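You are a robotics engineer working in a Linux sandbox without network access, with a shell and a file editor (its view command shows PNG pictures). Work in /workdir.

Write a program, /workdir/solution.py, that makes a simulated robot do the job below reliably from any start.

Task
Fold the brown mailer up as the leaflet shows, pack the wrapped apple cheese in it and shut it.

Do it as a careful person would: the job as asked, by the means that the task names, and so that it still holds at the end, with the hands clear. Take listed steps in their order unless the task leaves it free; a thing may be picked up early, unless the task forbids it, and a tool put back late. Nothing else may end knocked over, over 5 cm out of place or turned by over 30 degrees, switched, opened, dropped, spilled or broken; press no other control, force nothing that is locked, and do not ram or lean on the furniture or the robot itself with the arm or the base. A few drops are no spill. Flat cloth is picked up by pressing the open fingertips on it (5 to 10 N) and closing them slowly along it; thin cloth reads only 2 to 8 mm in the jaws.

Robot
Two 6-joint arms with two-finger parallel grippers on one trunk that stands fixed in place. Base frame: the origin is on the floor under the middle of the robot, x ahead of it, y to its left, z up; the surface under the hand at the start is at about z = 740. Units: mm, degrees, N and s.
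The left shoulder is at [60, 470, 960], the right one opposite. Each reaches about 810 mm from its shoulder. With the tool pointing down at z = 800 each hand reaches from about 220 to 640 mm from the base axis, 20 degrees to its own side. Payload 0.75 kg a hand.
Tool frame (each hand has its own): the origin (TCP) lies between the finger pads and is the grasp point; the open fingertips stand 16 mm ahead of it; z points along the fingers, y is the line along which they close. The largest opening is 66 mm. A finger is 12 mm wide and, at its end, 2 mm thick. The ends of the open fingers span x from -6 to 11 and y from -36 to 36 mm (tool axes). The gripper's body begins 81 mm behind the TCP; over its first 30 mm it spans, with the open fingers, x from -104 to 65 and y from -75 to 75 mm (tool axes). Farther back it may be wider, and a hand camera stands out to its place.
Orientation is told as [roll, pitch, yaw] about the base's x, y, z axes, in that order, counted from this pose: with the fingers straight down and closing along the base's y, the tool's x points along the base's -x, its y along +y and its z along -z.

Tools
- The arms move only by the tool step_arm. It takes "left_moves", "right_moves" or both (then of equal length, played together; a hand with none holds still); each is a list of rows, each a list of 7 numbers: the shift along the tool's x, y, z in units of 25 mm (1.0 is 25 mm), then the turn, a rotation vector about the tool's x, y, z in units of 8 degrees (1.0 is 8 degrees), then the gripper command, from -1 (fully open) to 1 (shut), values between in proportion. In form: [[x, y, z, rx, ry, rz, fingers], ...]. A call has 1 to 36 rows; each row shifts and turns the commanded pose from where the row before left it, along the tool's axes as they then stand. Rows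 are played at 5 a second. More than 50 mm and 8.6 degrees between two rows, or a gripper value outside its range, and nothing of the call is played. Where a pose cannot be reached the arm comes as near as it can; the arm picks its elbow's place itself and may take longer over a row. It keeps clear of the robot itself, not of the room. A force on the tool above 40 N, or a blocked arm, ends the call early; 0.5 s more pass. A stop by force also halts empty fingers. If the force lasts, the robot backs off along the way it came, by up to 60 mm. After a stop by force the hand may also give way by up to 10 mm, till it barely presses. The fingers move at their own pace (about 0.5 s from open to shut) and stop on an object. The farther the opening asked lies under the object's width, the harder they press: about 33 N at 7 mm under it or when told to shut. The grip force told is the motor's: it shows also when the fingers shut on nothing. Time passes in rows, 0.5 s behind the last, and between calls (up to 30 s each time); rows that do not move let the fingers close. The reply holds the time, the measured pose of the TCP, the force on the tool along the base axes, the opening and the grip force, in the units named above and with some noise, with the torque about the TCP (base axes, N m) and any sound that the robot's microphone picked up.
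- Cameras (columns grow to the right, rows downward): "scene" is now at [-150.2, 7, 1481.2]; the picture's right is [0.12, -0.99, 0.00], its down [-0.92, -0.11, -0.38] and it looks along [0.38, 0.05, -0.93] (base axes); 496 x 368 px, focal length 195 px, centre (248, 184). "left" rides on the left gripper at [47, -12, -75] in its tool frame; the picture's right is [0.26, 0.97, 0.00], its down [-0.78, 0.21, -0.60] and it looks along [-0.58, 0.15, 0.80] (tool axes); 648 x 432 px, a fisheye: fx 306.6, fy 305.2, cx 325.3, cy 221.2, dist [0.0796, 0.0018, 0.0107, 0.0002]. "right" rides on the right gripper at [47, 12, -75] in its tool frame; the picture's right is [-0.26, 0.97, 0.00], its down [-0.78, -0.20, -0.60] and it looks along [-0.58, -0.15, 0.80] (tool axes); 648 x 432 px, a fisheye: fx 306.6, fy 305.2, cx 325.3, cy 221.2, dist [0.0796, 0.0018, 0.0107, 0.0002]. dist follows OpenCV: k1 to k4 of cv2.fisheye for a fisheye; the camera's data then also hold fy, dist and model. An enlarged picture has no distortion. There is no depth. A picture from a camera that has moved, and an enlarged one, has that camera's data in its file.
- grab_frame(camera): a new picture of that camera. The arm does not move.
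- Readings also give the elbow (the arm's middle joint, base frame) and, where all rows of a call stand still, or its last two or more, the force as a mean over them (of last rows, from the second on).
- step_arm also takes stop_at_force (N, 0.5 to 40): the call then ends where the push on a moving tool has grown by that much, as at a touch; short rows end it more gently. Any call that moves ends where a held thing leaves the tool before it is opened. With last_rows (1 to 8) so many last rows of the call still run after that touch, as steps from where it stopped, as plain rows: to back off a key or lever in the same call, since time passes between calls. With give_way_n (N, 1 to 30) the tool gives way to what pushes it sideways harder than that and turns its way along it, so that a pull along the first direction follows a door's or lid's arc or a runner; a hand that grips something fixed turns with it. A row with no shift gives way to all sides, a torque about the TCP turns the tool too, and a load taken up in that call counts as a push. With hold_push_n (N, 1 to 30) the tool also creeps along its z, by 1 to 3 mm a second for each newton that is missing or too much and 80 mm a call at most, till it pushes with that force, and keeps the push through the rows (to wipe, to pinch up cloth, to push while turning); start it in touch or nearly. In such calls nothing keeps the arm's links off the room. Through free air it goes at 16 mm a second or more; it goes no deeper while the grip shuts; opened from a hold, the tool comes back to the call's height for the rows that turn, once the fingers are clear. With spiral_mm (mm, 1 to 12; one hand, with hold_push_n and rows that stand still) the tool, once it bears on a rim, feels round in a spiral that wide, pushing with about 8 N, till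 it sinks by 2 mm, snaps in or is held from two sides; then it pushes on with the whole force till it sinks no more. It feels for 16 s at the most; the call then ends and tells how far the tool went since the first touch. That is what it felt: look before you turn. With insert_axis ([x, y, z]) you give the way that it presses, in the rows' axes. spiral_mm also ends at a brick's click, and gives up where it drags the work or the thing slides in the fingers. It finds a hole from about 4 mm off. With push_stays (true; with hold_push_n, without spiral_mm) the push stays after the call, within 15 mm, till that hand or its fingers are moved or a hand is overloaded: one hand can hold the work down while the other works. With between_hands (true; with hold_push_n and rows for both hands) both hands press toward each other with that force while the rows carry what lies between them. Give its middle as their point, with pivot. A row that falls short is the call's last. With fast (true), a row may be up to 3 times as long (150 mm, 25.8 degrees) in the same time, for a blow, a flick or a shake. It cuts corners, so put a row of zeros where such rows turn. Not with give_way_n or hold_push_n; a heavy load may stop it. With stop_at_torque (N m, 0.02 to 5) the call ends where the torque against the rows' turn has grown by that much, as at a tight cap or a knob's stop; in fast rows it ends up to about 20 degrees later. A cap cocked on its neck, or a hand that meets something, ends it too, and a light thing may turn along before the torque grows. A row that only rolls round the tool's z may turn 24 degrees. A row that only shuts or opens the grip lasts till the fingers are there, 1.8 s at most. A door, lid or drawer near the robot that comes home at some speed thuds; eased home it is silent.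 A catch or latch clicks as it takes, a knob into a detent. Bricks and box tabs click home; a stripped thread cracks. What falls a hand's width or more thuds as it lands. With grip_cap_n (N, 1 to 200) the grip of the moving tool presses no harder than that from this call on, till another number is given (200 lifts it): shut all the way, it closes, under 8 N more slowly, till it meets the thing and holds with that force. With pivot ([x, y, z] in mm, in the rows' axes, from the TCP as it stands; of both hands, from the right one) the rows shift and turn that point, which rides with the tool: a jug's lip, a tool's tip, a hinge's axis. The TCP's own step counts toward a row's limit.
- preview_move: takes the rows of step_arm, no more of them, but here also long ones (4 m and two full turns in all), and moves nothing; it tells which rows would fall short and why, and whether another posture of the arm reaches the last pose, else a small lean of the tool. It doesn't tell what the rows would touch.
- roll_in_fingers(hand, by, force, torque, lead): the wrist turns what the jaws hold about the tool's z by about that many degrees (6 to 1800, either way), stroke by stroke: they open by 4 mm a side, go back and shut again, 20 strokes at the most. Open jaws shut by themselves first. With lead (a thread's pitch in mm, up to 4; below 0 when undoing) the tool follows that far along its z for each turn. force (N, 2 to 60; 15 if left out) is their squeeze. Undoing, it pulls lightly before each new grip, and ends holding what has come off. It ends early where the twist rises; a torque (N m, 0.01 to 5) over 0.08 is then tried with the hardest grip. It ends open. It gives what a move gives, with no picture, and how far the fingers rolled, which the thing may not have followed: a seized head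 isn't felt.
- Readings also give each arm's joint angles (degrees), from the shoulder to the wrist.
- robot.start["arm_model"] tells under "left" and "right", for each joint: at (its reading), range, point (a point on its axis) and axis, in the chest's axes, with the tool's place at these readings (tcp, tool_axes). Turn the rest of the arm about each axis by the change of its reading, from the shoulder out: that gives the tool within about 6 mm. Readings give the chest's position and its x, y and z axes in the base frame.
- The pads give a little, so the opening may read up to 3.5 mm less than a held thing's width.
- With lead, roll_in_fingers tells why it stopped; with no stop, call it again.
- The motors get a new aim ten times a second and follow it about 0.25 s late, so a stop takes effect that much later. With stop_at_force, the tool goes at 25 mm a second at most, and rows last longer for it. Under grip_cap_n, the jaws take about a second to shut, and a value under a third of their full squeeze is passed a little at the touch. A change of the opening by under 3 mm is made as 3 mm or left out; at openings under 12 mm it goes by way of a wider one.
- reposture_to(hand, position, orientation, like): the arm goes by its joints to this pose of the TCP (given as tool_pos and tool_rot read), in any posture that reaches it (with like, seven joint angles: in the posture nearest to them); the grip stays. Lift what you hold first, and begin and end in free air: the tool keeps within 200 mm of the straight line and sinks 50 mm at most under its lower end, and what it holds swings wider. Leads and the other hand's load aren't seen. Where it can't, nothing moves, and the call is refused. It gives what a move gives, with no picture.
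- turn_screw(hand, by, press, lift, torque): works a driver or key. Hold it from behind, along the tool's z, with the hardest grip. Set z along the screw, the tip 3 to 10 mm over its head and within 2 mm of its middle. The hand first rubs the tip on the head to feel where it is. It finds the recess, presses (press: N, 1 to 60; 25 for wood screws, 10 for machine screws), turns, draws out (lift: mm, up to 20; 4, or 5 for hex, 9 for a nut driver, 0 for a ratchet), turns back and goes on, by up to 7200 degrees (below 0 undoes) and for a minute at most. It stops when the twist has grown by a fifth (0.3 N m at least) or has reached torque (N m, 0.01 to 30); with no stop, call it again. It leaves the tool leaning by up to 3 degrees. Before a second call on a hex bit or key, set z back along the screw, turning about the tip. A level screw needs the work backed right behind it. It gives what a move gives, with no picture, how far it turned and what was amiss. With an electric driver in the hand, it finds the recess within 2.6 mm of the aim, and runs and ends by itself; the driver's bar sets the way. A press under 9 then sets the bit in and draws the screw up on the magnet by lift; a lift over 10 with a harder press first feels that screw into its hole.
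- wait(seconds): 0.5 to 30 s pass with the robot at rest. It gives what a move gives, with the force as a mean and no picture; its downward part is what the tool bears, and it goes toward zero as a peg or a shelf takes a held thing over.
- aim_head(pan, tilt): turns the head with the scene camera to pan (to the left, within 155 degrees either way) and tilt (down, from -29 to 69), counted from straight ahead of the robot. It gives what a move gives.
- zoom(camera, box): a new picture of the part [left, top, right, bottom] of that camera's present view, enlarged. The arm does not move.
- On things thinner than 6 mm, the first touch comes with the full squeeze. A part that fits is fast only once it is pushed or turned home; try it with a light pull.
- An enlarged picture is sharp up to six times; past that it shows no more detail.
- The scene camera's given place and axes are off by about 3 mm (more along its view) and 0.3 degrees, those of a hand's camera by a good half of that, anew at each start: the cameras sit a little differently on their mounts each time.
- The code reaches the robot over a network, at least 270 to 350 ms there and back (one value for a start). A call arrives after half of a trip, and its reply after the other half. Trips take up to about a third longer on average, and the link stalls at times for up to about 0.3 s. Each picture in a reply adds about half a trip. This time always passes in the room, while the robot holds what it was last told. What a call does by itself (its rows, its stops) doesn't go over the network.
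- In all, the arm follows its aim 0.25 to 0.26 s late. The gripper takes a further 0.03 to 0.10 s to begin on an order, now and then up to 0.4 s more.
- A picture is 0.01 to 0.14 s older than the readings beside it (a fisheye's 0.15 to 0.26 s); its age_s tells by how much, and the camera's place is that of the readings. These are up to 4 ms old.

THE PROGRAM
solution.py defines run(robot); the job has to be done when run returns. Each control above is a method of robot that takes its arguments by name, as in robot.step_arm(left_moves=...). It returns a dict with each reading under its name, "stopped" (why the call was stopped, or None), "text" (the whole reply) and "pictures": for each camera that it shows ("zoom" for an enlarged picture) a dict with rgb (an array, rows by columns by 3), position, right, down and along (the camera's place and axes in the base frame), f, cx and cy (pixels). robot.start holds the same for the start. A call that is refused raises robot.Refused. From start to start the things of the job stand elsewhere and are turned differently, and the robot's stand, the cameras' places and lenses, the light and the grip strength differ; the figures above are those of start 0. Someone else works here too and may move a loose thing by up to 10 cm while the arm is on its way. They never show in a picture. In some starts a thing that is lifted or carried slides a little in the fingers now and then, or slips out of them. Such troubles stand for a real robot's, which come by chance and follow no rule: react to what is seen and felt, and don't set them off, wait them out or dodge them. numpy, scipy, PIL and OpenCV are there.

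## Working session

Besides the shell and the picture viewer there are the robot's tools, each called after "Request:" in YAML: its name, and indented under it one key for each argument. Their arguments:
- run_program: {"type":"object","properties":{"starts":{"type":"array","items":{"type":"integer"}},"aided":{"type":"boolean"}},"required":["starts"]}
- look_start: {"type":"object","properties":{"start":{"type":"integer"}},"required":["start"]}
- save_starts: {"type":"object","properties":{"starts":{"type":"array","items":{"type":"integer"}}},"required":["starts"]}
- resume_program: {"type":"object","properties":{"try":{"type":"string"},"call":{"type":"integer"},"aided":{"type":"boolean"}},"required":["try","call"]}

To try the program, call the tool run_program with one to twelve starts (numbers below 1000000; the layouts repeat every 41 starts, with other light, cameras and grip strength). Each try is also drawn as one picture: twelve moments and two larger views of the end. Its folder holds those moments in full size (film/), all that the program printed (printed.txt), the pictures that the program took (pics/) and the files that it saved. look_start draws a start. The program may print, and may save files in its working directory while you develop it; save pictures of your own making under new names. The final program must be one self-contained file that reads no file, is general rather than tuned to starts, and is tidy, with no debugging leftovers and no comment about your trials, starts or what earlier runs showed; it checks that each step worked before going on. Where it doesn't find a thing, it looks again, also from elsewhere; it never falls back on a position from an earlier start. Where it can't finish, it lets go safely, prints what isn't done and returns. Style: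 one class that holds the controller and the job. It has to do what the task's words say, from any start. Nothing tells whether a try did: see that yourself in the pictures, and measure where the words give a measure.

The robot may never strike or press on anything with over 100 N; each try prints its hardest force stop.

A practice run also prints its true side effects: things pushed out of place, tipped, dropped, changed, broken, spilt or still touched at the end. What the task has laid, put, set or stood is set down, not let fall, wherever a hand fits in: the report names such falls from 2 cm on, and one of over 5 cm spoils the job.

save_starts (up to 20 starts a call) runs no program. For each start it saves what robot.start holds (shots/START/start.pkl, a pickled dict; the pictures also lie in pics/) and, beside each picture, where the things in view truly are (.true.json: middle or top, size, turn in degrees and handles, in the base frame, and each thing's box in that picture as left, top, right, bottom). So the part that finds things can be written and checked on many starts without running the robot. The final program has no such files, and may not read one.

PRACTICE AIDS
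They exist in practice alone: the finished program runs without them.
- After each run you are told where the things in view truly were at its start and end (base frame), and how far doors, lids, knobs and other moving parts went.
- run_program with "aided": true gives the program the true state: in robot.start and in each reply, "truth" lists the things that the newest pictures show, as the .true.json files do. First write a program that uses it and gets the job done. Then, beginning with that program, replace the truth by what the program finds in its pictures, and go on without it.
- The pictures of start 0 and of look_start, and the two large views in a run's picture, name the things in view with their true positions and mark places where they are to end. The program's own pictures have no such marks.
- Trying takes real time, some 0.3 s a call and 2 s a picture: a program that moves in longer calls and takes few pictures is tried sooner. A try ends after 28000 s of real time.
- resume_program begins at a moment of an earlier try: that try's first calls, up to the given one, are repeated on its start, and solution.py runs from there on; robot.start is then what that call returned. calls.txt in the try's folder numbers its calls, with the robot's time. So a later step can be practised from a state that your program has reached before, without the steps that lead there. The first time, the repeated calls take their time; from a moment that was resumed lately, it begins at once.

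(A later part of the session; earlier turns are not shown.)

```bash
cd /workdir && sed -n 1,145p core.py
```

```text
"""Fold a roll-end mailer, pack the cheese in it and shut it, with two soft-jointed arms."""
import re
from collections import Counter
from contextlib import suppress

import cv2
import numpy as np
from scipy.optimize import least_squares
from scipy.spatial.distance import cdist
from scipy.spatial.transform import Rotation

LEFT, RIGHT = 1, -1
HAND = {LEFT: 'left', RIGHT: 'right'}
TABLE = 740.0                 # height of the table top
HALF = 1.4                    # half the card's thickness
TIP = 16.0                    # from the TCP to the fingertips
OPEN = 66.0                   # largest opening of the fingers
PLACE = ('x', 'y', 'heading')  # the keys that tell where a thing lies on the table


def vec(*values):
    return np.array(values, float)


def turn(x, y, z):
    """Rotation matrix of a rotation vector in degrees."""
    return cv2.Rodrigues(np.radians(vec(x, y, z)))[0]


def turn_of(matrix):
    """Rotation vector, in degrees, of a rotation matrix."""
    return Rotation.from_matrix(matrix).as_rotvec(degrees=True)


# ---------------------------------------------------------------- the arms

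DOWN = np.diag([-1.0, 1.0, -1.0])
JOINT_AXES = vec((0, 0, 1), (0, 1, 0), (0, 1, 0), (1, 0, 0), (0, 1, 0), (1, 0, 0))
JOINT_STEPS = vec((60, -470, 960), (0, 0, 0), (60, 0, 300), (300, 0, 0), (0, 0, 0), (0, 0, 0))
FLANGE = vec((0, 0, 1), (0, 1, 0), (-1, 0, 0))
WRIST_TO_TCP = 199.8
JOINT_LOW = vec(-170, -100, 8, -170, 4, -170)
JOINT_HIGH = vec(170, 68, 174, 170, 122, 170)
STIFFNESS = np.radians(vec(65, 230, 230, 60, 90, 15))            # N m per degree
CALIBRATION_SPREAD = vec(1, 1, 1, 3, 3, 4, 5, 5, 5, 2, 2, 2)     # joint zeros, shift of the arm, shift of its camera


def mirror(side):
    """Takes what is written for the left hand to the given hand."""
    return np.diag([1.0, side, 1.0])


def to_world(place, point, side=LEFT):
    """A point in the frame of a thing on the table, written for its left side, in the robot's frame."""
    return vec(place['x'], place['y'], TABLE) + point @ mirror(side) @ turn(0, 0, -place['heading'])


def from_world(place, point, side=LEFT):
    """The reverse of to_world."""
    return (point - vec(place['x'], place['y'], TABLE)) @ turn(0, 0, place['heading']) @ mirror(side)


def distance(place, other):
    return np.hypot(place['x'] - other['x'], place['y'] - other['y'])


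def displaced(place, change):
    """A thing on the table after a change of its x, y and heading."""
    return {**place, **{name: place[name] + step for name, step in zip(PLACE, change)}}


def aim(azimuth, dip, roll=0, lean=0):
    """Tool axes pointing to azimuth, dip below level, rolled about z, then leant about the closing line."""
    return turn(0, 0, azimuth) @ turn(0, dip - 90, 0) @ DOWN @ turn(0, 0, roll) @ turn(0, lean, 0)


def arm_chain(side, joints):
    """TCP, tool axes, and the origin and axis of each joint."""
    point, axes, origins, hinges = np.zeros(3), np.eye(3), [], []
    rotations = Rotation.from_rotvec(JOINT_AXES * (joints - vec(0, 0, 90, 0, 0, 0))[:, None], degrees=True)
    for step, axis, rotation in zip(JOINT_STEPS, JOINT_AXES, rotations.as_matrix()):
        point = point + axes @ step
        origins.append(point)
        hinges.append(axes @ axis)
        axes = axes @ rotation
    flip = mirror(-side)
    return (flip @ (point + axes[:, 0] * WRIST_TO_TCP), flip @ axes @ FLANGE @ flip,
            origins @ flip, -side * (hinges @ flip))


def arm_joints(side, point, axes):
    """Joint angles for a tool pose, or None where the arm does not reach it."""
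    flip = mirror(-side)
    axes = flip @ axes @ flip
    wrist = flip @ point - axes[:, 2] * WRIST_TO_TCP - JOINT_STEPS[0]
    upper, fore = np.linalg.norm(JOINT_STEPS[2]), JOINT_STEPS[3, 0]
    cosine = (wrist @ wrist - upper ** 2 - fore ** 2) / (2 * upper * fore)
    if abs(cosine) > 1:
        return None
    bend, crook = np.arccos(cosine), np.arctan2(JOINT_STEPS[2, 0], JOINT_STEPS[2, 2])
    lift = np.arctan2(np.hypot(*wrist[:2]), wrist[2]) - np.arctan2(fore * np.sin(bend), upper + fore * cosine)
    first = np.degrees([np.arctan2(wrist[1], wrist[0]), lift - crook, bend + crook])
    rest = (turn(0, 0, first[0]) @ turn(0, first[1] + first[2] - 90, 0)).T @ axes @ FLANGE.T
    joints = np.r_[first, np.degrees([np.arctan2(rest[1, 0], -rest[2, 0]), np.arccos(np.clip(rest[0, 0], -1, 1)),
                                      np.arctan2(rest[0, 1], rest[0, 2])])]
    return joints if (joints > JOINT_LOW).all() and (joints < JOINT_HIGH).all() else None


def servo_lead(side, joints, sense, force):
    """How far the joints' aim must lead them against sag, friction and a force exerted by the fingertips."""
    point, axes, origins, hinges = arm_chain(side, joints)

    def torque(at, load):
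        return np.cross(hinges, at - origins) @ load / 1000

    weight = (torque(origins[2], vec(0, 0, 9.8)) * (np.arange(6) < 2) + torque(origins[3], vec(0, 0, 2.9))
              + torque(point + axes @ vec(-10, 0, -110), vec(0, 0, 8.8)))
    friction = vec(0.3, 0.1 * abs(weight[1]), 0.62, 0.25, 0.3, 0.4)
    return (weight * vec(0, 0.15, 0.16, 0.4, 0.4, 0) + friction * sense
            + torque(point + axes[:, 2] * TIP, force) / STIFFNESS)


def lowest_corner(point, axes, opening):
    """Height over the table of the gripper's lowest corner: fingertip, knuckle, rail or camera."""
    corners = vec((6, opening / 2, TIP), (27, opening / 2 + 31, -56), (18, 75, -77))
    corners = np.r_[corners, corners * (-1, 1, 1), vec((-104, 22, -81), (65, 21, -68))]
    return (point + np.r_[corners, corners * (1, -1, 1)] @ axes.T)[:, 2].min() - TABLE


def approach(goal, offset=0):
    """A waypoint off a goal, to be reached by the joints."""
    return {**goal, 'point': goal['point'] + offset, 'free': True}


def row_between(start, end):
    """The row of step_arm that leads from one commanded pose and opening to the next."""
    shift, twist = (end[0] - start[0]) @ start[1], turn_of(start[1].T @ end[1])
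    return [*(shift / 25).tolist(), *(twist / 8).tolist(), float(np.clip(1 - 2 * end[2] / OPEN, -1, 1))]


# ---------------------------------------------------------------- the blank
# Mailer frame: origin under the middle of the base, x toward the lid, y to the left.

def cut_blank():
    """For each panel: its parent, a point and the axis of its crease, and its outline in the flat blank."""
```

```bash
cd /workdir && sed -n 600,1000p core.py
```

```text
class Stopped(Exception):
    """A step was cut short; if that is because a hand does not reach its goal, side tells which."""

    def __init__(self, reason, side=None):
        super().__init__(reason)
        self.side = side


class MailerJob:
    """Controls the two arms and does the job with them."""

    def __init__(self, robot):
        self.robot = robot
        self.readings = robot.start
        self.gains = {camera: colour_gains(picture) for camera, picture in robot.start['pictures'].items()}
        self.scene = make_view(robot.start['pictures']['scene'], self.gains['scene'])
        self.scene_error = (np.zeros(3), np.zeros(6))
        self.mailer = self.cheese = None
        self.waiting = self.work_place = None                       # where the cheese waits and the mailer is folded
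        self.latched = set()                                        # sides whose tabs have clicked home
        self.packed = False
        self.clicks = 0                                             # how many clicks have been heard
        self.slack = 1                                              # share of the usual leeway in the mailer's place
        self.spared = None                                          # a hand that could not help to shift it
        self.attempts = Counter()                                   # how often each step has been begun
        self.repeats = 0                                            # and how often the present one was before
        self.calibration = {side: np.zeros(12) for side in HAND}
        self.sightings = {side: [] for side in HAND}
        self.command = {}                                           # pose that each arm was last told
        self.joints = {}                                            # joint angles that each arm is meant to have
        self.sense = {side: np.zeros(6) for side in HAND}           # which way each joint last turned
        self.trim = {side: np.zeros(6) for side in HAND}
        self.load = {side: np.zeros(3) for side in HAND}
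        self.opening = {side: OPEN for side in HAND}

    # ------------------------------------------------------------ readings

    def call(self, tool, **arguments):
        """Uses a tool of the robot, and keeps its readings and what it heard."""
        try:
            reply = getattr(self.robot, tool)(**arguments)
        except self.robot.Refused as refusal:
            raise Stopped(f'{tool} was refused') from refusal
        self.clicks += ' '.join(re.findall('heard: .*', reply['text'])).count('click')
        if 'left_tool_pos' in reply:
            self.readings = reply
        return reply

    def read(self, side, name):
        return np.array(self.readings[f'{HAND[side]}_{name}'], float)

    def read_pose(self, side):
        """The TCP and the tool axes as the motors read them."""
        rotation = Rotation.from_euler('xyz', self.read(side, 'tool_rot'), degrees=True)
        return self.read(side, 'tool_pos'), rotation.as_matrix() @ DOWN

    def read_joints(self, side):
        return np.delete(self.read(side, 'joint angles'), 2)

    def true_pose(self, side, joints=None, calibration=None):
        """The TCP and the tool axes with the calibration applied."""
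        joints = self.read_joints(side) if joints is None else joints
        calibration = self.calibration[side] if calibration is None else calibration
        point, axes = arm_chain(side, joints + calibration[:6])[:2]
        return point + calibration[6:9], axes

    def joints_for(self, side, point, axes):
        """The joint readings at which a hand truly has this pose."""
        joints = arm_joints(side, point - self.calibration[side][6:9], axes)
        if joints is None:
            raise Stopped(f'the {HAND[side]} hand cannot reach {np.round(point)}', side)
        return joints - self.calibration[side][:6]

    # ------------------------------------------------------------ motion

    def at(self, side, point, axes, opening=0, finger=0, force=(0, 0, 0), free=False, place=None):
        """A waypoint that puts a fingertip (1 or -1; 0 for between them) at a point of the mailer frame.

        It is written for the left hand; force is what the tip is to exert; free ones are reached by the joints.
        """
        place = place or self.mailer
        frame = turn(0, 0, place['heading']) @ mirror(side)
        tool = frame @ axes @ mirror(side)
        tip = to_world(place, point, side)
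        return {'point': tip - tool @ vec(0, side * finger * opening / 2, TIP), 'tip': tip, 'axes': tool,
                'opening': opening, 'force': frame @ force, 'free': free}

    def fingertip(self, side, finger=0, place=None):
        """Where a fingertip truly is, in the mailer frame as written for the left hand."""
        point, axes = self.true_pose(side)
        tip = point + axes @ vec(0, side * finger * self.read(side, 'width') / 2, TIP)
        return from_world(place or self.mailer, tip, side)

    def plan(self, side, way, pace):
        """Joint angles, opening and force for each row of a way; it sinks slowly near the table and never into it."""
        joints, opening, force, steps = self.joints[side], self.opening[side], self.load[side], []
        for goal in way:
            point, axes = self.true_pose(side, joints)
            end = self.joints_for(side, goal['point'], goal['axes'])
            twist, height = turn_of(axes.T @ goal['axes']), lowest_corner(goal['point'], goal['axes'], goal['opening'])
            if height < min(-6, lowest_corner(point, axes, opening)):
                raise Stopped(f'the {HAND[side]} hand would meet the table')
            count = 1 + int(max(np.linalg.norm(goal['point'] - point) / pace,
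                                np.linalg.norm(twist) / min(6.5, pace / 2),
                                np.linalg.norm(goal['force'] - force) / 5,
                                goal['free'] * abs(end - joints).max() / 9,
                                (height < 70) * (point - goal['point'])[2] / 13))
            for share in np.arange(1, count + 1) / count:
                between = joints + share * (end - joints) if goal['free'] else self.joints_for(
                    side, point + share * (goal['point'] - point), axes @ turn(*share * twist))
                steps.append((between, opening + share * (goal['opening'] - opening),
                              force + share * (goal['force'] - force)))
            joints, opening, force = end, goal['opening'], goal['force']
        return steps

    def poses_for(self, side, joints, opening, force):
        """The commanded poses (mostly one) and openings that take an arm on to these joint angles."""
        self.sense[side] = np.clip(self.sense[side] + (joints - self.joints[side]) / 0.15, -1, 1)
        lead = servo_lead(side, joints, self.sense[side], force) + self.trim[side]
        point, axes = arm_chain(side, joints + lead)[:2]
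        last_point, last_axes = self.command[side]
        twist = turn_of(last_axes.T @ axes)
        count = 1 + int(max(np.linalg.norm(point - last_point) / 48, np.linalg.norm(twist) / 8.4))
        self.command[side] = point, axes
        self.joints[side], self.opening[side], self.load[side] = joints, opening, force
        return [(last_point + share * (point - last_point), last_axes @ turn(*share * twist), opening)
                for share in np.arange(1, count + 1) / count]

    def move(self, ways, pace=25, rest=0, **options):
        """Plays a list of waypoints for each hand named; pace is the length of a row."""
        plans = {side: self.plan(side, way, pace) for side, way in ways.items()}
        for side in ways:
            self.trim[side] = np.zeros(6)
        self.play(plans, rest, **options)

    def play(self, plans, rest=0, carrying=False, **options):
        """Sends the rows. Card that slips off a finger ends a call too, but only a lost load ends the move."""
        poses = {side: [(*self.command[side], self.opening[side])] for side in plans}
        for index in range(max(map(len, plans.values())) + rest):
            for side, steps in plans.items():
                poses[side] += self.poses_for(side, *steps[min(index, len(steps) - 1)])
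            total = max(map(len, poses.values())) - 1
            for way in poses.values():
                way += way[-1:] * (total + 1 - len(way))
        done = 0
        while done < total:
            reply = self.call('step_arm', **options, **{
                HAND[side] + '_moves': [row_between(*pair) for pair in zip(way[done:done + 36], way[done + 1:])]
                for side, way in poses.items()})
            short = re.search(r'out of reach.*?row (\d+).*?short by ([\d.]+) mm', reply['text'])
            slipped = re.search(r'(?:row (\d+).*)?held thing', str(reply['stopped']))
            if not reply['stopped'] and not short:
                done += 36
                continue
            try:
                if not (slipped and not carrying or not reply['stopped'] and float(short[2]) < 2):
                    raise Stopped(reply['stopped'] or 'a pose was out of reach')
                done = min(done + int((slipped or short)[1] or 36), total)
                for side in HAND:
                    self.command_pose(side, *(poses[side][done][:2] if side in poses else self.command[side]))
            except Stopped:
                self.resume_from_readings()
                raise

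    def resume_from_readings(self):
        """After a stop the arms are told to stay where they are."""
        for side in HAND:
            self.command[side], self.joints[side] = self.read_pose(side), self.read_joints(side)
            self.load[side], self.trim[side] = np.zeros(3), np.zeros(6)

    def settle(self, *sides, within=1.5):
        """Trims the command of hands in free air until they stand where they are meant to."""
        for _ in range(3):
            plans = {}
            for side in sides:
                meant, found = self.true_pose(side, self.joints[side])[0], self.true_pose(side)[0]
                if np.linalg.norm(meant - found) > within:
                    miss = self.joints[side] - self.read_joints(side)
                    miss[3::2] = 0
                    self.sense[side] = np.where(abs(miss) > 0.15, np.sign(miss), self.sense[side])
                    self.trim[side] = self.trim[side] + 0.6 * miss
                    plans[side] = [(self.joints[side], self.opening[side], self.load[side])]
            if not plans:
                return
            self.play(plans)

    def command_pose(self, side, point, axes):
        """Commands a pose outright, which after a stop makes the command known again."""
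        joints = arm_joints(side, point, axes)
        self.call('reposture_to', hand=HAND[side], position=list(point),
                  orientation=list(Rotation.from_matrix(axes @ DOWN).as_euler('xyz', True)),
                  like=list(np.insert(self.read_joints(side) if joints is None else joints, 2, 0)))

    def reposture(self, side, point, axes):
        """Takes a hand by its joints to a pose as read."""
        self.command_pose(side, point, axes)
        self.command[side], self.joints[side] = (point, axes), arm_joints(side, point, axes)
        self.load[side], self.trim[side] = np.zeros(3), np.zeros(6)

    # ------------------------------------------------------------ looking

    def grab(self, camera):
        return make_view(self.call('grab_frame', camera=camera)['pictures'][camera], self.gains[camera])

    def zoom(self, point, size):
        """An enlarged scene picture, size millimetres wide, round a point."""
        depth, limit = (point - self.scene['eye']) @ self.scene['axes'][:, 2], vec(*self.scene['light'].shape[::-1])
        half = self.scene['focus'][0] * size / 2 / depth * limit / limit[0]
        middle = np.clip(project(self.scene, point), half, limit - half)
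        reply = self.call('zoom', camera='scene', box=[int(value) for value in np.r_[middle - half, middle + half]])
        return shifted(make_view(reply['pictures']['zoom'], self.gains['scene']), *self.scene_error)

    def survey(self):
        """A new picture of the whole table."""
        self.scene = self.grab('scene')
        return shifted(self.scene, *self.scene_error)

    def find_blank(self, level=False):
        """Finds the flat blank; with level, it also serves to set the scene camera's height and tilt right."""
        self.mailer, score = match_blank(self.survey())
        view = self.zoom(to_world(self.mailer, (85, 0, 0)), 680)
        about = to_world(self.mailer, (0, 0, 0))
        spread = vec(12, 12, 6, 0.3, 0.3, 4) if level else vec(12, 12, 0.01, 0.001, 0.001, 4)
        change, _, agree, _ = fit_camera(view, self.mailer, about, spread, 14)
        self.mailer = displaced(self.mailer, -change[[0, 1, 5]])
        if level:
            self.scene_error = to_world(self.mailer, (0, 0, 0)), change * vec(0, 0, 1, 1, 1, 0)
        return score > 0.35 and agree > 80

    def see_cheese(self):
        """Looks for the cheese on the table: near where it was last, else anywhere within reach."""
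        view = self.survey()
        for near in (self.cheese, None):
            rough, score = match_cheese(view, self.mailer, near)
            if score > 0.5:
                seen, agree = fit_cheese(self.zoom(to_world(rough, (0, 0, 16)), 380), rough, 24)
                if agree > 56:
                    self.cheese = seen
                    return True
        return False

    def guesses(self, reach):
        """States to look for: near the last place and, while the back wall is half up, rocked over onto the lid."""
        level = {name: value for name, value in self.mailer.items() if name != 'base'}
        for shift in MAILER_SHIFTS:
            start = displaced(level, vec(*shift) * reach)
            yield start
            if self.attempts['raise_back_wall',] and self.angle('back') < 55:
                yield {**start, 'base': 36, 'back': 36}

    def see_mailer(self, free, other_views=(), reach=1):
        """Looks for the mailer round its last place and reads its free folds; gives the picture that showed it."""
        for size in (560, 700):
            view = self.zoom(to_world(self.mailer, vec(30, 0, 50)), size * np.sqrt(reach))
            best, to_beat = None, 0.56
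            for start in self.guesses(reach):
                seen, agreement = refine(view, recognise([view, *other_views], start, free))
                if agreement > to_beat:
                    best, to_beat = seen, agreement + 0.04
                if agreement > 0.7:
                    break
            if best:
                self.mailer = best
                return view
        return None

    def search(self, name, see):
        """Looks for a thing again and again, with the hands elsewhere and the head turned; gives what see gives."""
        for point, pan in SEARCH_POSES:
            self.move({side: [self.at(side, point, aim(0, 90), OPEN, free=True, place=ROBOT)] for side in HAND},
                      pace=45)
            self.call('aim_head', pan=pan, tilt=GAZE['tilt'] - 5)
            self.survey()
            found = see()
            self.call('aim_head', **GAZE)
            self.survey()
            if found:
                self.move({side: [self.idle(side)] for side in HAND}, pace=45)
                return found
        raise Stopped(f'the {name} was not found')

    def find_cheese(self):
        return self.see_cheese() or self.search('cheese', self.see_cheese)

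    def loose_folds(self):
        """The folds that can have moved: none that a latched wall holds, and no wall's top before it is creased."""
        if self.packed:
            return ['lid', 'tuck', 'left wing', 'right wing']
        held = [name.format(HAND[side]) for side in self.latched
                for name in ('{} outer', '{} top', '{} inner', '{} front ear', '{} back ear', 'front', 'back')]
        return [name for name in FOLDS if name not in held and ('top' not in name or self.attempts['fold_ears', LEFT])]

    def look(self):
        """Takes stock of the mailer and, until it is packed, of the cheese; the lid is also seen from the side."""
        free, other_views = self.loose_folds(), []
        if self.packed:
            self.stand_by(LEFT)
            self.move({RIGHT: [self.at(RIGHT, (-10, 165, 245), aim(-90, 76), OPEN, free=True)]}, pace=45)
            other_views.append(self.hand_view(RIGHT)[0])
            self.stand_by(RIGHT)
        view = (self.see_mailer(free, other_views)
                or self.search('mailer', lambda: self.see_mailer(free, other_views, reach=2.2)))
        if self.angle('lid') < 15 and all(map(self.wall_stands, HAND)):
            self.packed = shows_cheese_inside(view, self.mailer)
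        if not self.packed:
            self.find_cheese()

    def hand_view(self, side):
        """A hand's picture, with the camera placed as the calibration has it, and its mount on the tool."""
        view = self.grab(HAND[side])
        point, axes = self.read_pose(side)
        mount = (view['eye'] - point) @ axes, axes.T @ view['axes']
        eye, axes = self.camera_pose(side, self.read_joints(side), mount, self.calibration[side])
        return {**view, 'eye': eye, 'axes': axes}, mount

    def camera_pose(self, side, joints, mount, calibration):
        """Place and axes of a hand's camera."""
        point, axes = self.true_pose(side, joints, calibration)
        return point + axes @ (mount[0] + calibration[9:]), axes @ mount[1]

    def sight(self, side):
        """Finds from the blank in a hand's picture where that hand truly is, and refits the arm's calibration."""
        view, mount = self.hand_view(side)
        about, span = self.true_pose(side)[0], 12 + 45 / (1 + len(self.sightings[side]))
        change, information, agree, found = fit_camera(view, self.mailer, about, vec(10, 10, 10, 4, 4, 4), span)
        if agree < 60 or agree < 0.8 * found:
            return False
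        seen = shifted(view, about, change)
        spread = np.linalg.inv(information) + np.diag(vec(0.7, 0.7, 0.7, 0.15, 0.15, 0.15) ** 2)
        self.sightings[side].append((self.read_joints(side), mount, seen['eye'], seen['axes'], about - view['eye'],
                                     np.linalg.inv(np.linalg.cholesky(spread))))
        self.calibration[side] = least_squares(lambda values: self.sighting_errors(side, values),
                                               self.calibration[side], loss='soft_l1', f_scale=2).x
        return True

    def sighting_errors(self, side, calibration):
        """How far a calibration is from zero and from explaining each sighting."""
        errors = [calibration / CALIBRATION_SPREAD]
        for joints, mount, seen_eye, seen_axes, lever, weight in self.sightings[side]:
            eye, axes = self.camera_pose(side, joints, mount, calibration)
            rotation = axes @ seen_axes.T
            errors.append(weight @ np.r_[eye - seen_eye + rotation @ lever - lever, turn_of(rotation)])
        return np.concatenate(errors)

    # ------------------------------------------------------------ common moves

    def reaches(self, side, goal):
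        return arm_joints(side, goal['point'] - self.calibration[side][6:9], goal['axes']) is not None

    def idle(self, side):
        """Where a hand waits out of the view: far to the side or, once the folding has begun, beside the mailer."""
        if self.work_place:
            return self.at(side, *STANDBY, OPEN, free=True, place=self.work_place)
        return self.at(side, (280, 470, 200), aim(0, 90), OPEN, free=True, place=ROBOT)

    def press(self, points, axes, force, opening=0, finger=0):
        """Sets fingertips down, each hand on its point of the card, and presses there; tells where they stand."""
        def go(rise, push, pace=25):
            self.move({side: [self.at(side, point + vec(0, 0, rise), axes[side], opening, finger, (0, 0, -push))]
                       for side, point in points.items()}, pace)

        points = {side: vec(*point, 2 * HALF + 6.5 * abs(axes[side][2, 0])) for side, point in points.items()}
        go(5, 0)
        self.settle(*points)
        go(0, 6, 4)
        for side in points:
            points[side] = self.fingertip(side, finger)
            goal = self.at(side, points[side], axes[side], opening, finger)
            self.joints[side] = self.joints_for(side, goal['point'], goal['axes'])
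        go(0, force)
        excess = max(np.linalg.norm(self.read(side, 'contact_force')) for side in points) - 28
        if excess > 1:
            go(0, force - excess)
        return points

    def squeeze(self, sides, opening, cap=200):
        """Opens or shuts the fingers where the hands stand, pressing no harder than the cap."""
        self.play({side: [(self.joints[side], opening, self.load[side])] for side in sides}, rest=3, grip_cap_n=cap)

    def lift(self, *sides, height=40, back=0):
        """Takes hands straight up, and back along their fingers."""
        poses = {side: self.true_pose(side) for side in sides}
        self.move({side: [{'point': point + share * (vec(0, 0, height) - back * axes[:, 2]), 'axes': axes,
                           'opening': self.opening[side], 'force': np.zeros(3), 'free': False} for share in (0.05, 1)]
                   for side, (point, axes) in poses.items()})

    # ------------------------------------------------------------ making room

    def get_ready(self):
        """Takes both hands out of the view and finds the blank, the cheese and the places to work at."""
        for side in HAND:
            goal = self.idle(side)
            self.reposture(side, goal['point'], goal['axes'])
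        for pan in (GAZE['pan'], 30, -20):
            self.call('aim_head', pan=pan, tilt=GAZE['tilt'])
            if self.find_blank(level=True):
                break
        else:
            raise Stopped('the blank was not found')
```

```bash
cd /workdir && sed -n 1125,1335p core.py
```

```text
            self.slide(self.press(points, axes, 10), axes,
                       [FLAT_PLACE] if len(points) == 2 else [nearer, {**nearer, 'y': FLAT_PLACE['y']}])
        raise Stopped('the blank could not be laid in the middle')

    def calibrate(self):
        """Shows the blank to both hands in the postures that they will work in."""
        for point, axes in (((0, 140, 100), aim(-90, 85, -90)), ((0, 150, 70), aim(-90, 60, -90)),
                            ((0, 230, 60), aim(-90, 40, -90)), ((120, 170, 80), aim(-75, 45, -100)),
                            ((-10, 150, 110), aim(-20, 75, 10))):
            self.move({side: [self.at(side, point, axes, OPEN, free=True)] for side in HAND}, pace=40)
            self.find_blank()
            for side in HAND:
                self.sight(side)
        if min(map(len, self.sightings.values())) < 4:
            raise Stopped('the hands could not be calibrated')
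        ahead = max(self.true_pose(side)[0][0] - self.read_pose(side)[0][0] for side in HAND)
        self.work_place = {'x': WORK_X + max(ahead, -4), 'y': 0.0, 'heading': 0.0}
        self.stand_by()

    # ------------------------------------------------------------ folding

    def angle(self, name, side=None):
        """The angle of a fold as last seen; 0 is flat."""
        return self.mailer.get(f'{HAND[side]} {name}' if side else name, 0)

    def expect(self, side=None, **angles):
        """Notes the angles that a step should have left; the next look starts from them."""
        self.mailer = {**self.mailer, **{f'{HAND[side]} {name}' if side else name: angles[name] for name in angles}}

    def stand_by(self, *sides):
        self.move({side: [self.at(side, *STANDBY, OPEN, free=True)] for side in sides or HAND}, pace=45)

    def recover(self):
        """After a stop: lets go, draws both hands back and up, and makes their commands known again."""
        for side in HAND:
            with suppress(Stopped):
                self.reposture(side, *self.read_pose(side))
            width = self.read(side, 'width')
            self.opening[side] = min(width + 14, OPEN) if width > 1 else 0
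        self.play({side: [(self.joints[side], self.opening[side], self.load[side])] for side in HAND},
                  rest=3, grip_cap_n=200)
        for side in sorted(HAND, key=lambda side: -self.true_pose(side)[0][2]):
            for height, back in ((9, 3), (3, 25), (0, 30), (35, 0), (35, 0), (35, 0)):
                with suppress(Stopped):
                    if self.true_pose(side)[0][2] < TABLE + (220 if back else 150):
                        self.lift(side, height=height, back=back)
            goal = self.idle(side)
            self.reposture(side, goal['point'], goal['axes'])

    def hold(self, side, point, dip, opening, force=18):
        """Holds the mailer down with two fingertips; tells where they stand."""
        axes = aim(-90, dip)
        self.move({side: [self.at(side, (point[0], point[1] + 40, 85), axes, opening, free=True),
                          self.at(side, (*point, 25), axes, opening)]}, pace=40)
        return self.press({side: point}, {side: axes}, force, opening)[side]

    def let_go(self, side):
        """Takes a hand that holds the mailer down away to the side."""
        self.lift(side, height=30)
        point = self.fingertip(side)
        self.move({side: [self.at(side, point + vec(0, 30, 50), aim(-90, 55), self.opening[side]),
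                          self.at(side, *STANDBY, OPEN, free=True)]}, pace=40)

    def grip_flap(self, side, heel, outward, axes, finger, span):
        """Presses one fingertip, the heel, down by a flat flap's crease and grips the flap's edge with the other.

        The opening tells where the heel stands; it is set down anew until the opening lies within the span.
        """
        press, grip = CREASE_FORCES[self.repeats % len(CREASE_FORCES)]
        self.move({side: [self.at(side, (*heel, 70), axes, OPEN, finger, free=True)]}, pace=40)
        for tries_left in (3, 2, 1, 0):
            self.press({side: heel}, {side: axes}, press, OPEN, finger)
            self.squeeze([side], FLAP_SQUEEZE, grip)
            width = self.read(side, 'width')
            if span[0] < width < span[1] or not tries_left:
                break
            self.squeeze([side], OPEN)
            if width > FLAP_SQUEEZE + 2:
                stands = (self.fingertip(side, finger)[:2] - heel) @ outward
                heel = heel + vec(*outward) * (stands + width - np.mean(span))
            self.lift(side, height=10)
        return press

    def crease(self, side, fold, heel, outward, upright, span=FLAP_SPAN):
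        """Lifts a flat flap by tipping the hand that grips it over its heel, so that the flap stays a little raised."""
        def tipped(by):
            return turn(*by * np.cross((*outward, 0), (0, 0, 1))) @ upright

        def tip_over(*angles):
            width = self.read(side, 'width')
            way = [self.at(side, heel, tipped(by), width, finger, (0, 0, -press)) for by in angles]
            self.move({side: [{**goal, 'opening': FLAP_SQUEEZE} for goal in way]}, pace=10)
            return self.read(side, 'width') > FLAP_SQUEEZE + 5

        finger, peak = -int(np.sign(upright[:2, 1] @ outward)), 45
        press = self.grip_flap(side, heel, outward, tipped(-1.9), finger, span)
        heel = self.fingertip(side, finger)
        while peak > 30 and not self.reaches(side, self.at(side, heel, tipped(peak + 3), 57, finger)):
            peak -= 2
        if tip_over(-1.9, -1.9, -1.2, -0.7, 0, 1, 3, 7) and tip_over(20, 30):
            heel[2] = self.fingertip(side, finger)[2]
            if tip_over(peak, peak, peak):
                self.expect(**{fold: 18})
                tip_over(20)
        self.squeeze([side], OPEN)
        self.lift(side, height=70)
        self.stand_by(side)

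    def crease_inner_wall(self, side):
        self.crease(side, f'{HAND[side]} inner', (0, 169), (0, 1), aim(0, 90))

    def crease_back_ear(self):
        self.crease(LEFT, 'left back ear', (88, 92), (0, 1), aim(0, 83))

    def crease_front_wall(self):
        self.crease(LEFT, 'front', (-63.7, 76), (-1, 0), aim(-90, 90), STIFF_FLAP_SPAN)

    def raise_back_wall(self):
        """Takes the left back ear by its faces, lifts the back wall by it and leaves the ear straight."""
        def grip(wall, ear, opening=0, back=0):
            angles = {'back': wall, 'left back ear': ear}
            return self.by_faces(LEFT, 'left back ear', (97, 122), angles, aim(-128, 0, -90), opening, back)

        def under(*point):
            return self.at(LEFT, point, aim(-115, 30, -90), OPEN, 1)

        self.hold(RIGHT, (-24, 20), 52, 50)
        self.move({LEFT: [approach(under(114, 175, 45)), under(112, 166, 9)]}, pace=35)
        self.settle(LEFT)
        self.move({LEFT: [under(106, 148, 8), under(97, 122, 8), grip(0, 39, 8)]}, pace=8)
        self.squeeze([LEFT], 0)
        self.move({LEFT: [grip(wall, np.interp(wall, (20, 90), (39, 8))) for wall in np.linspace(0, 90, 12)]},
                  pace=12, rest=20)
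        self.move({LEFT: [grip(*angles) for angles in ((88, -5), (80, -18), (68, -18), (54, -5))]}, pace=14)
        self.squeeze([LEFT], 20)
        self.move({LEFT: [grip(54, -5, 20, 60)]})
        self.expect(LEFT, **{'back ear': 0})
        self.stand_by(LEFT)
        self.let_go(RIGHT)

    def press_base_down(self):
        """Brings a blank that has rocked over onto its lid back onto its base."""
        self.hold(RIGHT, (-8, 125), 58, 0, 8)
        self.let_go(RIGHT)

    def behind_lid(self, angle, inset=72):
        """The shut fingertips behind the lid, just above its crease, with the back wall at this angle."""
        axes = aim(np.interp(angle, (45, 90, 150), (-90, -110, -100)), np.interp(angle, (45, 100, 150), (18, 16, 36)),
                   np.interp(angle, (45, 100), (-35, 0)))
        return self.against(LEFT, 'lid', (np.interp(angle, (70, 130), (150, 138)), inset), {'back': angle}, axes)

    def overbend_back_wall(self):
        """Bends the back wall far over, so that it springs back to upright."""
        first = self.angle('back') - 12
        self.hold(RIGHT, (-12, 152), 46, 62, 24)
        self.move({LEFT: [approach(self.behind_lid(first + 5, 190)), self.behind_lid(first, 160)]}, pace=40)
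        self.move({LEFT: [self.behind_lid(first, 112), self.behind_lid(first + 10)]}, pace=12)
        self.swing(LEFT, self.behind_lid, first + 10, peak=156, last=88, push=6, dwell=20)
        self.move({LEFT: [self.behind_lid(72), self.behind_lid(72, 180)]})
        self.stand_by(LEFT)
        self.let_go(RIGHT)

    def behind_front_wall(self, angle, gap=0):
        """The outer finger's pad on the front wall's edge or, once the wall leans in, its tip on the wall's face."""
        axes = aim(-87, 62, 180)
        if angle >= 90:
            return self.against(LEFT, 'front', (-113.5, 68), {'front': angle}, axes, OPEN, 1, gap)
        edge = spot('front', (-124.5, 68, -HALF), {'front': angle})
        return self.at(LEFT, vec(edge[0] - gap, 68, max(edge[2] - 11, 6)), axes, OPEN, 1)

    def overbend_front_wall(self):
        """Bends the front wall far over, so that it springs back to upright."""
        self.hold(RIGHT, (41, -5), 52, 22)
        first = self.angle('front')
        start = self.behind_front_wall(first, 9)
        self.move({LEFT: [approach(start, vec(0, 30, 70)), start]}, pace=35)
        self.settle(LEFT)
        self.move({LEFT: [{**self.behind_front_wall(first), 'force': vec(4, 0, 0)}]}, pace=6)
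        self.swing(LEFT, self.behind_front_wall, first, peak=164, last=84, push=7, dwell=20, bias=vec(4, 0, 0))
        self.move({LEFT: [self.behind_front_wall(80, 10)]})
        self.lift(LEFT, height=60)
        self.stand_by(LEFT)
        self.let_go(RIGHT)

    def shift_mailer(self):
        """Draws the part-folded mailer to its place; each hand presses where the panels on its side leave room."""
        points, axes = {}, self.sliding_axes(HAND)
        for side in HAND:
            if side == self.spared:
                continue
            if self.wall_stands(side):
                axes[side] = aim(-90 if self.angle('wing', side) > 50 else -72, 52, -90)
                points[side] = self.hold_on_wall(side, 12, axes[side])
            elif self.angle('outer', side) > 10:
                points[side], axes[side] = self.hold_inside(side, 10, 18), INSIDE_AXES
            elif self.angle('back') > 55 or self.angle('front') > 55:
                points[side], axes[side] = self.hold(side, (-8, 125), 58, 0, 11), aim(-90, 58)
            else:
                point = np.clip(300 - self.mailer['x'] + 2.3 * side * self.mailer['heading'], 0, 30), 132
                self.move({side: [self.at(side, (*point, 110), axes[side], free=True),
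                                  self.at(side, (*point, 28), axes[side])]}, pace=40)
                points.update(self.press({side: point}, axes, 10))
        self.slide(points, axes, [self.due_place()])
        self.stand_by()

    def swing(self, side, pose, first, peak, last, push, dwell=1.5, bias=0):
        """Bends a panel: the hand follows pose(angle) to the peak, or till it meets too much force, and eases back."""
        def stroke(start, end):
            way = []
            for angle in np.linspace(start, end, 2 + int(abs(end - start) / 7)):
                goal, ahead = pose(angle), pose(angle + 1)['tip']
```

```bash
cd /workdir && cat harness.py && cat fc.py && cat an.py
```

```text
import sys,pickle,glob,builtins,traceback,time
import numpy as np, core
from core import *
np.set_printoptions(precision=1,suppress=True,linewidth=200)
_f=[]
def log(*a):
    if not _f: _f.append(open('log.txt','w'))
    builtins.print(*[f'{x:.1f}' if isinstance(x,(float,np.floating)) else {k:round(float(v),1) if isinstance(v,(float,np.floating)) else v for k,v in x.items()} if isinstance(x,dict) else x for x in a],file=_f[0],flush=True)
core.print=log
class Dev(MailerJob):
    def __init__(s,robot,run=None):
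        s.n=0; s.truth={}; s.rec=[]
        if run is None: super().__init__(robot)
        else:
            snaps=[pickle.load(open(f,'rb')) for f in glob.glob(f'/workdir/runs/{run}/snap*.pkl')]
            sn=min(snaps,key=lambda x:abs(x['readings']['time_s']-robot.start.get('time_s',x['readings']['time_s'])))
            s.__dict__.update(sn); s.robot=robot; s.rec=[]; s.until=None; log('resumed at call',s.n,s.readings['time_s'],robot.start.get('time_s'))
        s.note(robot.start)
    def note(s,r):
        for t in r.get('truth') or []: s.truth[t['name'].replace('brown mailer','').strip() or 'base']=t
    def call(s,tool,**a):
        s.n+=1; r=super().call(tool,**a); s.note(r)
        if tool=='zoom': s.last_zoom=r['pictures']['zoom']
        if tool in('step_arm','reposture_to'):
            extra=[l[:170] for l in r['text'].split('\n') if l.strip() and not l.startswith(('left_','right_','time_s','chest','head pan','truth')) and 'joints allow' not in l and 'stops so far' not in l]
            if r['stopped'] or extra: log('   !',s.n,r['stopped'] or extra)
        return r
    def snap(s,name):
        s.call('wait',seconds=0.5)
        d={k:v for k,v in s.__dict__.items() if k not in('robot','rec')}; d['readings']={k:v for k,v in s.readings.items() if k!='pictures'}
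        pickle.dump(d,open(f'snap{s.n}.pkl','wb')); log(f'== {name}: call {s.n} t {s.readings["time_s"]}',*[s.mailer[k] for k in('x','y','heading')])
    def sight(s,side):
        b=s.true_pose(side); ok=super().sight(side); a=s.true_pose(side)
        ok and len(s.sightings[side])>1 or log('sight',HAND[side],ok,a[0]-b[0],s.calibration[side]); return ok
    def say(s,side,finger=0,*more):
        m=s.true_pose(side,s.joints[side])[0]
        log(s.n,HAND[side][0],'tip',s.fingertip(side,finger),'err',s.true_pose(side)[0]-m,'F',s.read(side,'contact_force'),'w',s.read(side,'width'),*more)
    def shot(s,P=(20,0,40),size=420):
        v=s.zoom(to_world(s.mailer,vec(*P)),size); s.angles(); return v
    def angles(s):
        b=s.truth.get('base')
        if b: log('   ang',s.n,{k.replace(' wall','').replace('left ','L').replace('right ','R'):round(t['now']) for k,t in s.truth.items() if 'now' in t and abs(t['now'])>1.5 and 'switch' not in k}.__repr__().replace("'",''),b['centre'],b['yaw']+90,b['tilt'])
    def true_state(s):
        b=s.truth['base']; m={'x':b['centre'][0],'y':b['centre'][1],'heading':b['yaw']+90}
        for k,t in s.truth.items():
            if 'now' in t and 'switch' not in k: m[k.replace('wall top','top').replace(' wall','').replace('lid wing','wing').replace(' flap','')]=t['now']
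        return m
    def move(s,ways,pace=25,*a,**k):
        try: super().move(ways,pace,*a,**k)
        finally:
            if pace<20 or a or k:
                for side in ways: s.say(side,1,s.fingertip(side,-1),sys._getframe(1).f_code.co_name)
    def squeeze(s,sides,opening,cap=200):
        super().squeeze(sides,opening,cap)
        for side in sides: s.say(side,1,s.fingertip(side,-1),'squeeze',opening,s.read(side,'grip_force'))
    def press(s,points,*a,**k):
        r=super().press(points,*a,**k)
        for side in points: s.say(side,0,'pressed')
        return r
    def see_cheese(s):
        b=s.cheese; ok=super().see_cheese()
        if not ok or b is None or distance(b,s.cheese)>5: log('  seen cheese',ok,s.cheese)
        return ok
    def closeup(s,side,P,half=90):
        v=s.hand_view(side)[0]; c=np.clip(project(v,to_world(s.mailer,vec(*P))),(half,half*.67),(648-half,432-half*.67))
        s.call('zoom',camera=HAND[side],box=[int(x) for x in np.r_[c-(half,half*.67),c+(half,half*.67)]])
    def see_mailer(s,*a,**k):
        prev=s.mailer
        try: return super().see_mailer(*a,**k)
        finally:
            if 'base' in s.truth:
                s.angles(); m=s.true_state(); pickle.dump((s.last_zoom,s.scene_error,prev,m,a[0],list(a[1]) if len(a)>1 else []),open(f'look{s.n}.pkl','wb'))
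                if not hasattr(s,'bias'): s.bias={k:s.mailer[k]-m[k] for k in'xy'}
                m={**m,**{k:m[k]+s.bias[k] for k in'xy'}}
                bad={k:f'{m.get(k,0):.0f}>{v:.0f}' for k,v in s.mailer.items() if abs(v-m.get(k,0))>(3 if k in('x','y') else 1.5 if k=='heading' else 12 if 'wing' in k or 'ear' in k or 'top' in k or 'inner' in k else 6) and not('ear' in k and m.get(k.split()[0]+' outer',0)>84)}
                if bad: log('   MISREAD',s.n,bad)
            else: log('   saw',s.n,{k.replace('left ','L').replace('right ','R'):round(v) for k,v in s.mailer.items() if abs(v)>3}.__repr__().replace("'",''))
    def peek(s,side): s.zoom(to_world(s.mailer,vec(0,95*side,40)),260); s.angles()
    def latch_side_wall(s,side,clicks):
        s.snap('before_latch'); s.peek(side); super().latch_side_wall(side,clicks); s.peek(side)
    def roll_side_wall(s,side):
        s.snap('before_roll'); super().roll_side_wall(side)
    def do(s,name,*a):
        log('>>',name,*a[:1])
        super().do(name,*a); s.snap(name)
        if s.until==name: raise SystemExit
    until=None; step=do
def guard(f):
    def run(robot):
        try: f(robot)
        except SystemExit: pass
        except Exception: log(traceback.format_exc()[-900:])
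    return run
_refine=core.refine
def refine(v,m):
    r=_refine(v,m)
    if r[1]<0.7: log('  seen mailer',r[1]*100)
    return r
core.refine=refine
import re,glob,sys
rows={}
for r in sorted(glob.glob('runs/07[0-9]*')+glob.glob('runs/08*')+glob.glob('runs/09*')+glob.glob('runs/1*')):
    try: txt=open(r+'/log.txt').read()
    except: continue
    for b in txt.split('>> ')[1:]:
        name=b.split()[0]
        if name not in('crease_front_wall','crease_inner_wall','crease_back_ear'): continue
        L=[l for l in b.split('\n') if ' tip ' in l]
        sq=[i for i,l in enumerate(L) if re.search(r'squeeze (0|4\d)',l)]
        if not sq: continue
        i=sq[-1]; g=float(L[i].split()[-1]); w=[float(re.search(r' w ([\d.]+)',l)[1]) for l in L[i:] if 'squeeze 66' not in l]
        a=re.findall(r'ang \d+ (\{.*\})',b)
        ok=min(w)>51
        rows.setdefault(name,[]).append((w[0],g,ok,r[5:8]))
for name,v in rows.items():
    print(name,len(v),'failed',sum(not x[2] for x in v))
    for lo,hi in((0,11),(11,20)):
        u=sorted(x for x in v if lo<=x[1]<hi)
        print('  grip',lo,hi,' '.join(f"{x[0]:.1f}{'' if x[2] else 'X'}" for x in u) if name=='crease_front_wall' else f"n={len(u)} fails at "+' '.join(f'{x[0]:.1f}' for x in u if not x[2]))
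"""anomalies per run: python3 an.py RUN"""
import sys,re,glob
from collections import Counter
for r in sorted(glob.glob(f'runs/{sys.argv[1]}_*')):
    txt=open(r+'/log.txt').read(); L=txt.split('>> '); pos=None; out=[]; n=Counter()
    for b in L[1:]:
        name=b.split('\n')[0]; m=re.search(r'== .*? call (\d+) t [\d.]+ (.*)',b); n[name]+=1
        if not m: out.append(name+' ENDS '+b[-200:].replace('\n',' ')); continue
        p=[float(x) for x in m[2].split()]; e=[]
        if n[name]>1: e.append('again')
        if name.startswith('crease') and 'tuck' not in name:
            w=re.findall(r' w ([\d.]+) .*(?:squeeze 0|tip_over)',b)
            if len(w)!=4 or float(w[-1])<52: e.append('w'+'/'.join(str(round(float(x))) for x in w))
        if pos and not name.startswith(('shift','place','clear','calib','get')):
            d=[round(a-c) for a,c in zip(p,pos)]
            if max(map(abs,d))>7 or abs(d[2])>3: e.append(str(d).replace(' ',''))
        F=[(sum(float(v)**2 for v in x.split())**.5) for x in re.findall(r' F \[(.*?)\]',b)]
        if F and max(F)>35.5: e.append(f'F{max(F):.0f}')
        e+=['nocheese']*b.count('seen cheese False')
        e+=[x[:70] for x in re.findall(r'cut short: (.*)',b)]+[x.replace("'",'') for x in re.findall(r'MISREAD \d+ (.*)',b) if not re.fullmatch(r"{'right wing': '8.>9.'}",x)]+re.findall(r'seen mailer [\d.]+',b)[:3]
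        e+=[x[:60] for x in re.findall(r'! \d+ (.*)',b) if 'click' not in x and 'held thing' not in x and 'passed its limit' not in x]
        if name.startswith('fold_side'):
            c=' '.join(re.findall('heard: .*',b)).count('click'); k=len(re.findall(r'tip.* w (?:2[2-5])\.\d \[',b))
            if c!=2: e.append(f'{c} clicks')
        if e and e!=['again'] or e and not name.startswith(('place','clear')): out.append(f"{name.replace('overbend_','o').replace('_wall','').replace('fold_','')}#{m[1]} "+' '.join(e))
        pos=p
    print(r[5:],'; '.join(out),'|',txt.strip().split('\n')[-1][:60])
```

```bash
cd /workdir && python3 fc.py; ls -d runs/*start32 runs/*start73 runs/*start1016 runs/*start1057 2>/dev/null; ls runs/110_start19999 runs/110_start19999/pics | head -120 | tr '\n' ' '; sed -n 190,232p runs/110_start19999/calls.txt | cut -c1-260
```

```text
crease_inner_wall 81 failed 0
  grip 0 11 n=80 fails at 
  grip 11 20 n=1 fails at 
crease_back_ear 40 failed 0
  grip 0 11 n=40 fails at 
  grip 11 20 n=0 fails at 
crease_front_wall 53 failed 12
  grip 0 11 49.5X 55.4X 56.2 56.3 56.4 56.8X 56.8 56.8 57.8 58.1 58.1 58.2 58.3 58.6 58.6 58.7X 58.7 58.8 58.8 59.0 59.2 59.2 59.2 59.2 59.4 59.6 59.8 59.8 59.9 60.2 60.3 60.3 60.4 60.4 60.5 60.7 60.8 61.1X 61.2X 61.4 61.4 61.4X 61.4X 61.6X 62.9 64.1X
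  grip 11 20 58.7 59.3 60.7 61.0 61.4X 61.4X 61.7
runs/078_start32
runs/079_start32
runs/080_start32
runs/081_start32
runs/082_start32
runs/083_start32
runs/084_start32
runs/110_start19999: calls.txt film film.png pics printed.txt solution.py  runs/110_start19999/pics: 000_left.json 000_left.png 000_right.json 000_right.png 000_scene.json 000_scene.png 005_scene.json 005_scene.png 006_zoom.json 006_zoom.png 007_scene.json 007_scene.png 008_zoom.json 008_zoom.png 012_scene.json 012_scene.png 013_zoom.json 013_zoom.png 014_right.json 014_right.png 019_right.json 019_right.png 031_scene.json 031_scene.png 032_zoom.json 032_zoom.png 033_scene.json 033_scene.png 034_zoom.json 034_zoom.png 036_scene.json 036_scene.png 037_zoom.json 037_zoom.png 038_left.json 038_left.png 052_scene.json 052_scene.png 053_zoom.json 053_zoom.png 056_scene.json 056_scene.png 057_zoom.json 057_zoom.png 058_left.json 058_left.png 059_right.json 059_right.png 070_scene.json 070_scene.png 071_zoom.json 071_zoom.png 073_scene.json 073_scene.png 074_zoom.json 074_zoom.png 075_left.json 075_left.png 076_right.json 076_right.png 088_scene.json 088_scene.png 089_zoom.json 089_zoom.png 091_scene.json 091_scene.png 092_zoom.json 092_zoom.png 093_left.json 093_left.png 094_right.json 094_right.png 096_scene.json 096_scene.png 097_zoom.json 097_zoom.png 098_left.json 098_left.png 099_right.json 099_right.png 101_scene.json 101_scene.png 102_zoom.json 102_zoom.png 103_left.json 103_left.png 104_right.json 104_right.png 106_scene.json 106_scene.png 107_zoom.json 107_zoom.png 108_left.json 108_left.png 109_right.json 109_right.png 111_scene.json 111_scene.png 112_zoom.json 112_zoom.png 113_left.json 113_left.png 114_right.json 114_right.png 116_zoom.json 116_zoom.png 117_scene.json 117_scene.png 118_zoom.json 118_zoom.png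 136_zoom.json 190 346.7 s step_arm
191 348.8 s step_arm
192 350.7 s step_arm
193 353.2 s step_arm
194 355.5 s step_arm
195 355.8 s zoom
196 362.7 s grab_frame
197 363.7 s zoom
198 367.8 s step_arm
199 369.7 s step_arm
200 371.1 s step_arm
201 372.7 s step_arm
202 379.1 s step_arm
203 380.9 s step_arm
204 382.8 s step_arm
205 383.9 s step_arm
206 384.9 s step_arm
207 386.2 s step_arm
208 387.7 s step_arm
209 394.1 s step_arm
210 396.8 s step_arm
211 398.9 s step_arm
212 400.8 s step_arm
213 403.0 s step_arm
214 406.7 s step_arm
215 407.1 s zoom
216 416.1 s grab_frame
217 417.2 s zoom
218 421.2 s step_arm
219 423.1 s step_arm
220 424.1 s step_arm
221 425.4 s step_arm
222 426.9 s step_arm
223 433.4 s step_arm
224 435.9 s step_arm
225 437.9 s step_arm
226 439.8 s step_arm
227 442.3 s step_arm
228 446.0 s step_arm
229 446.3 s zoom
230 453.1 s grab_frame
231 454.2 s zoom
232 458.3 s step_arm
```

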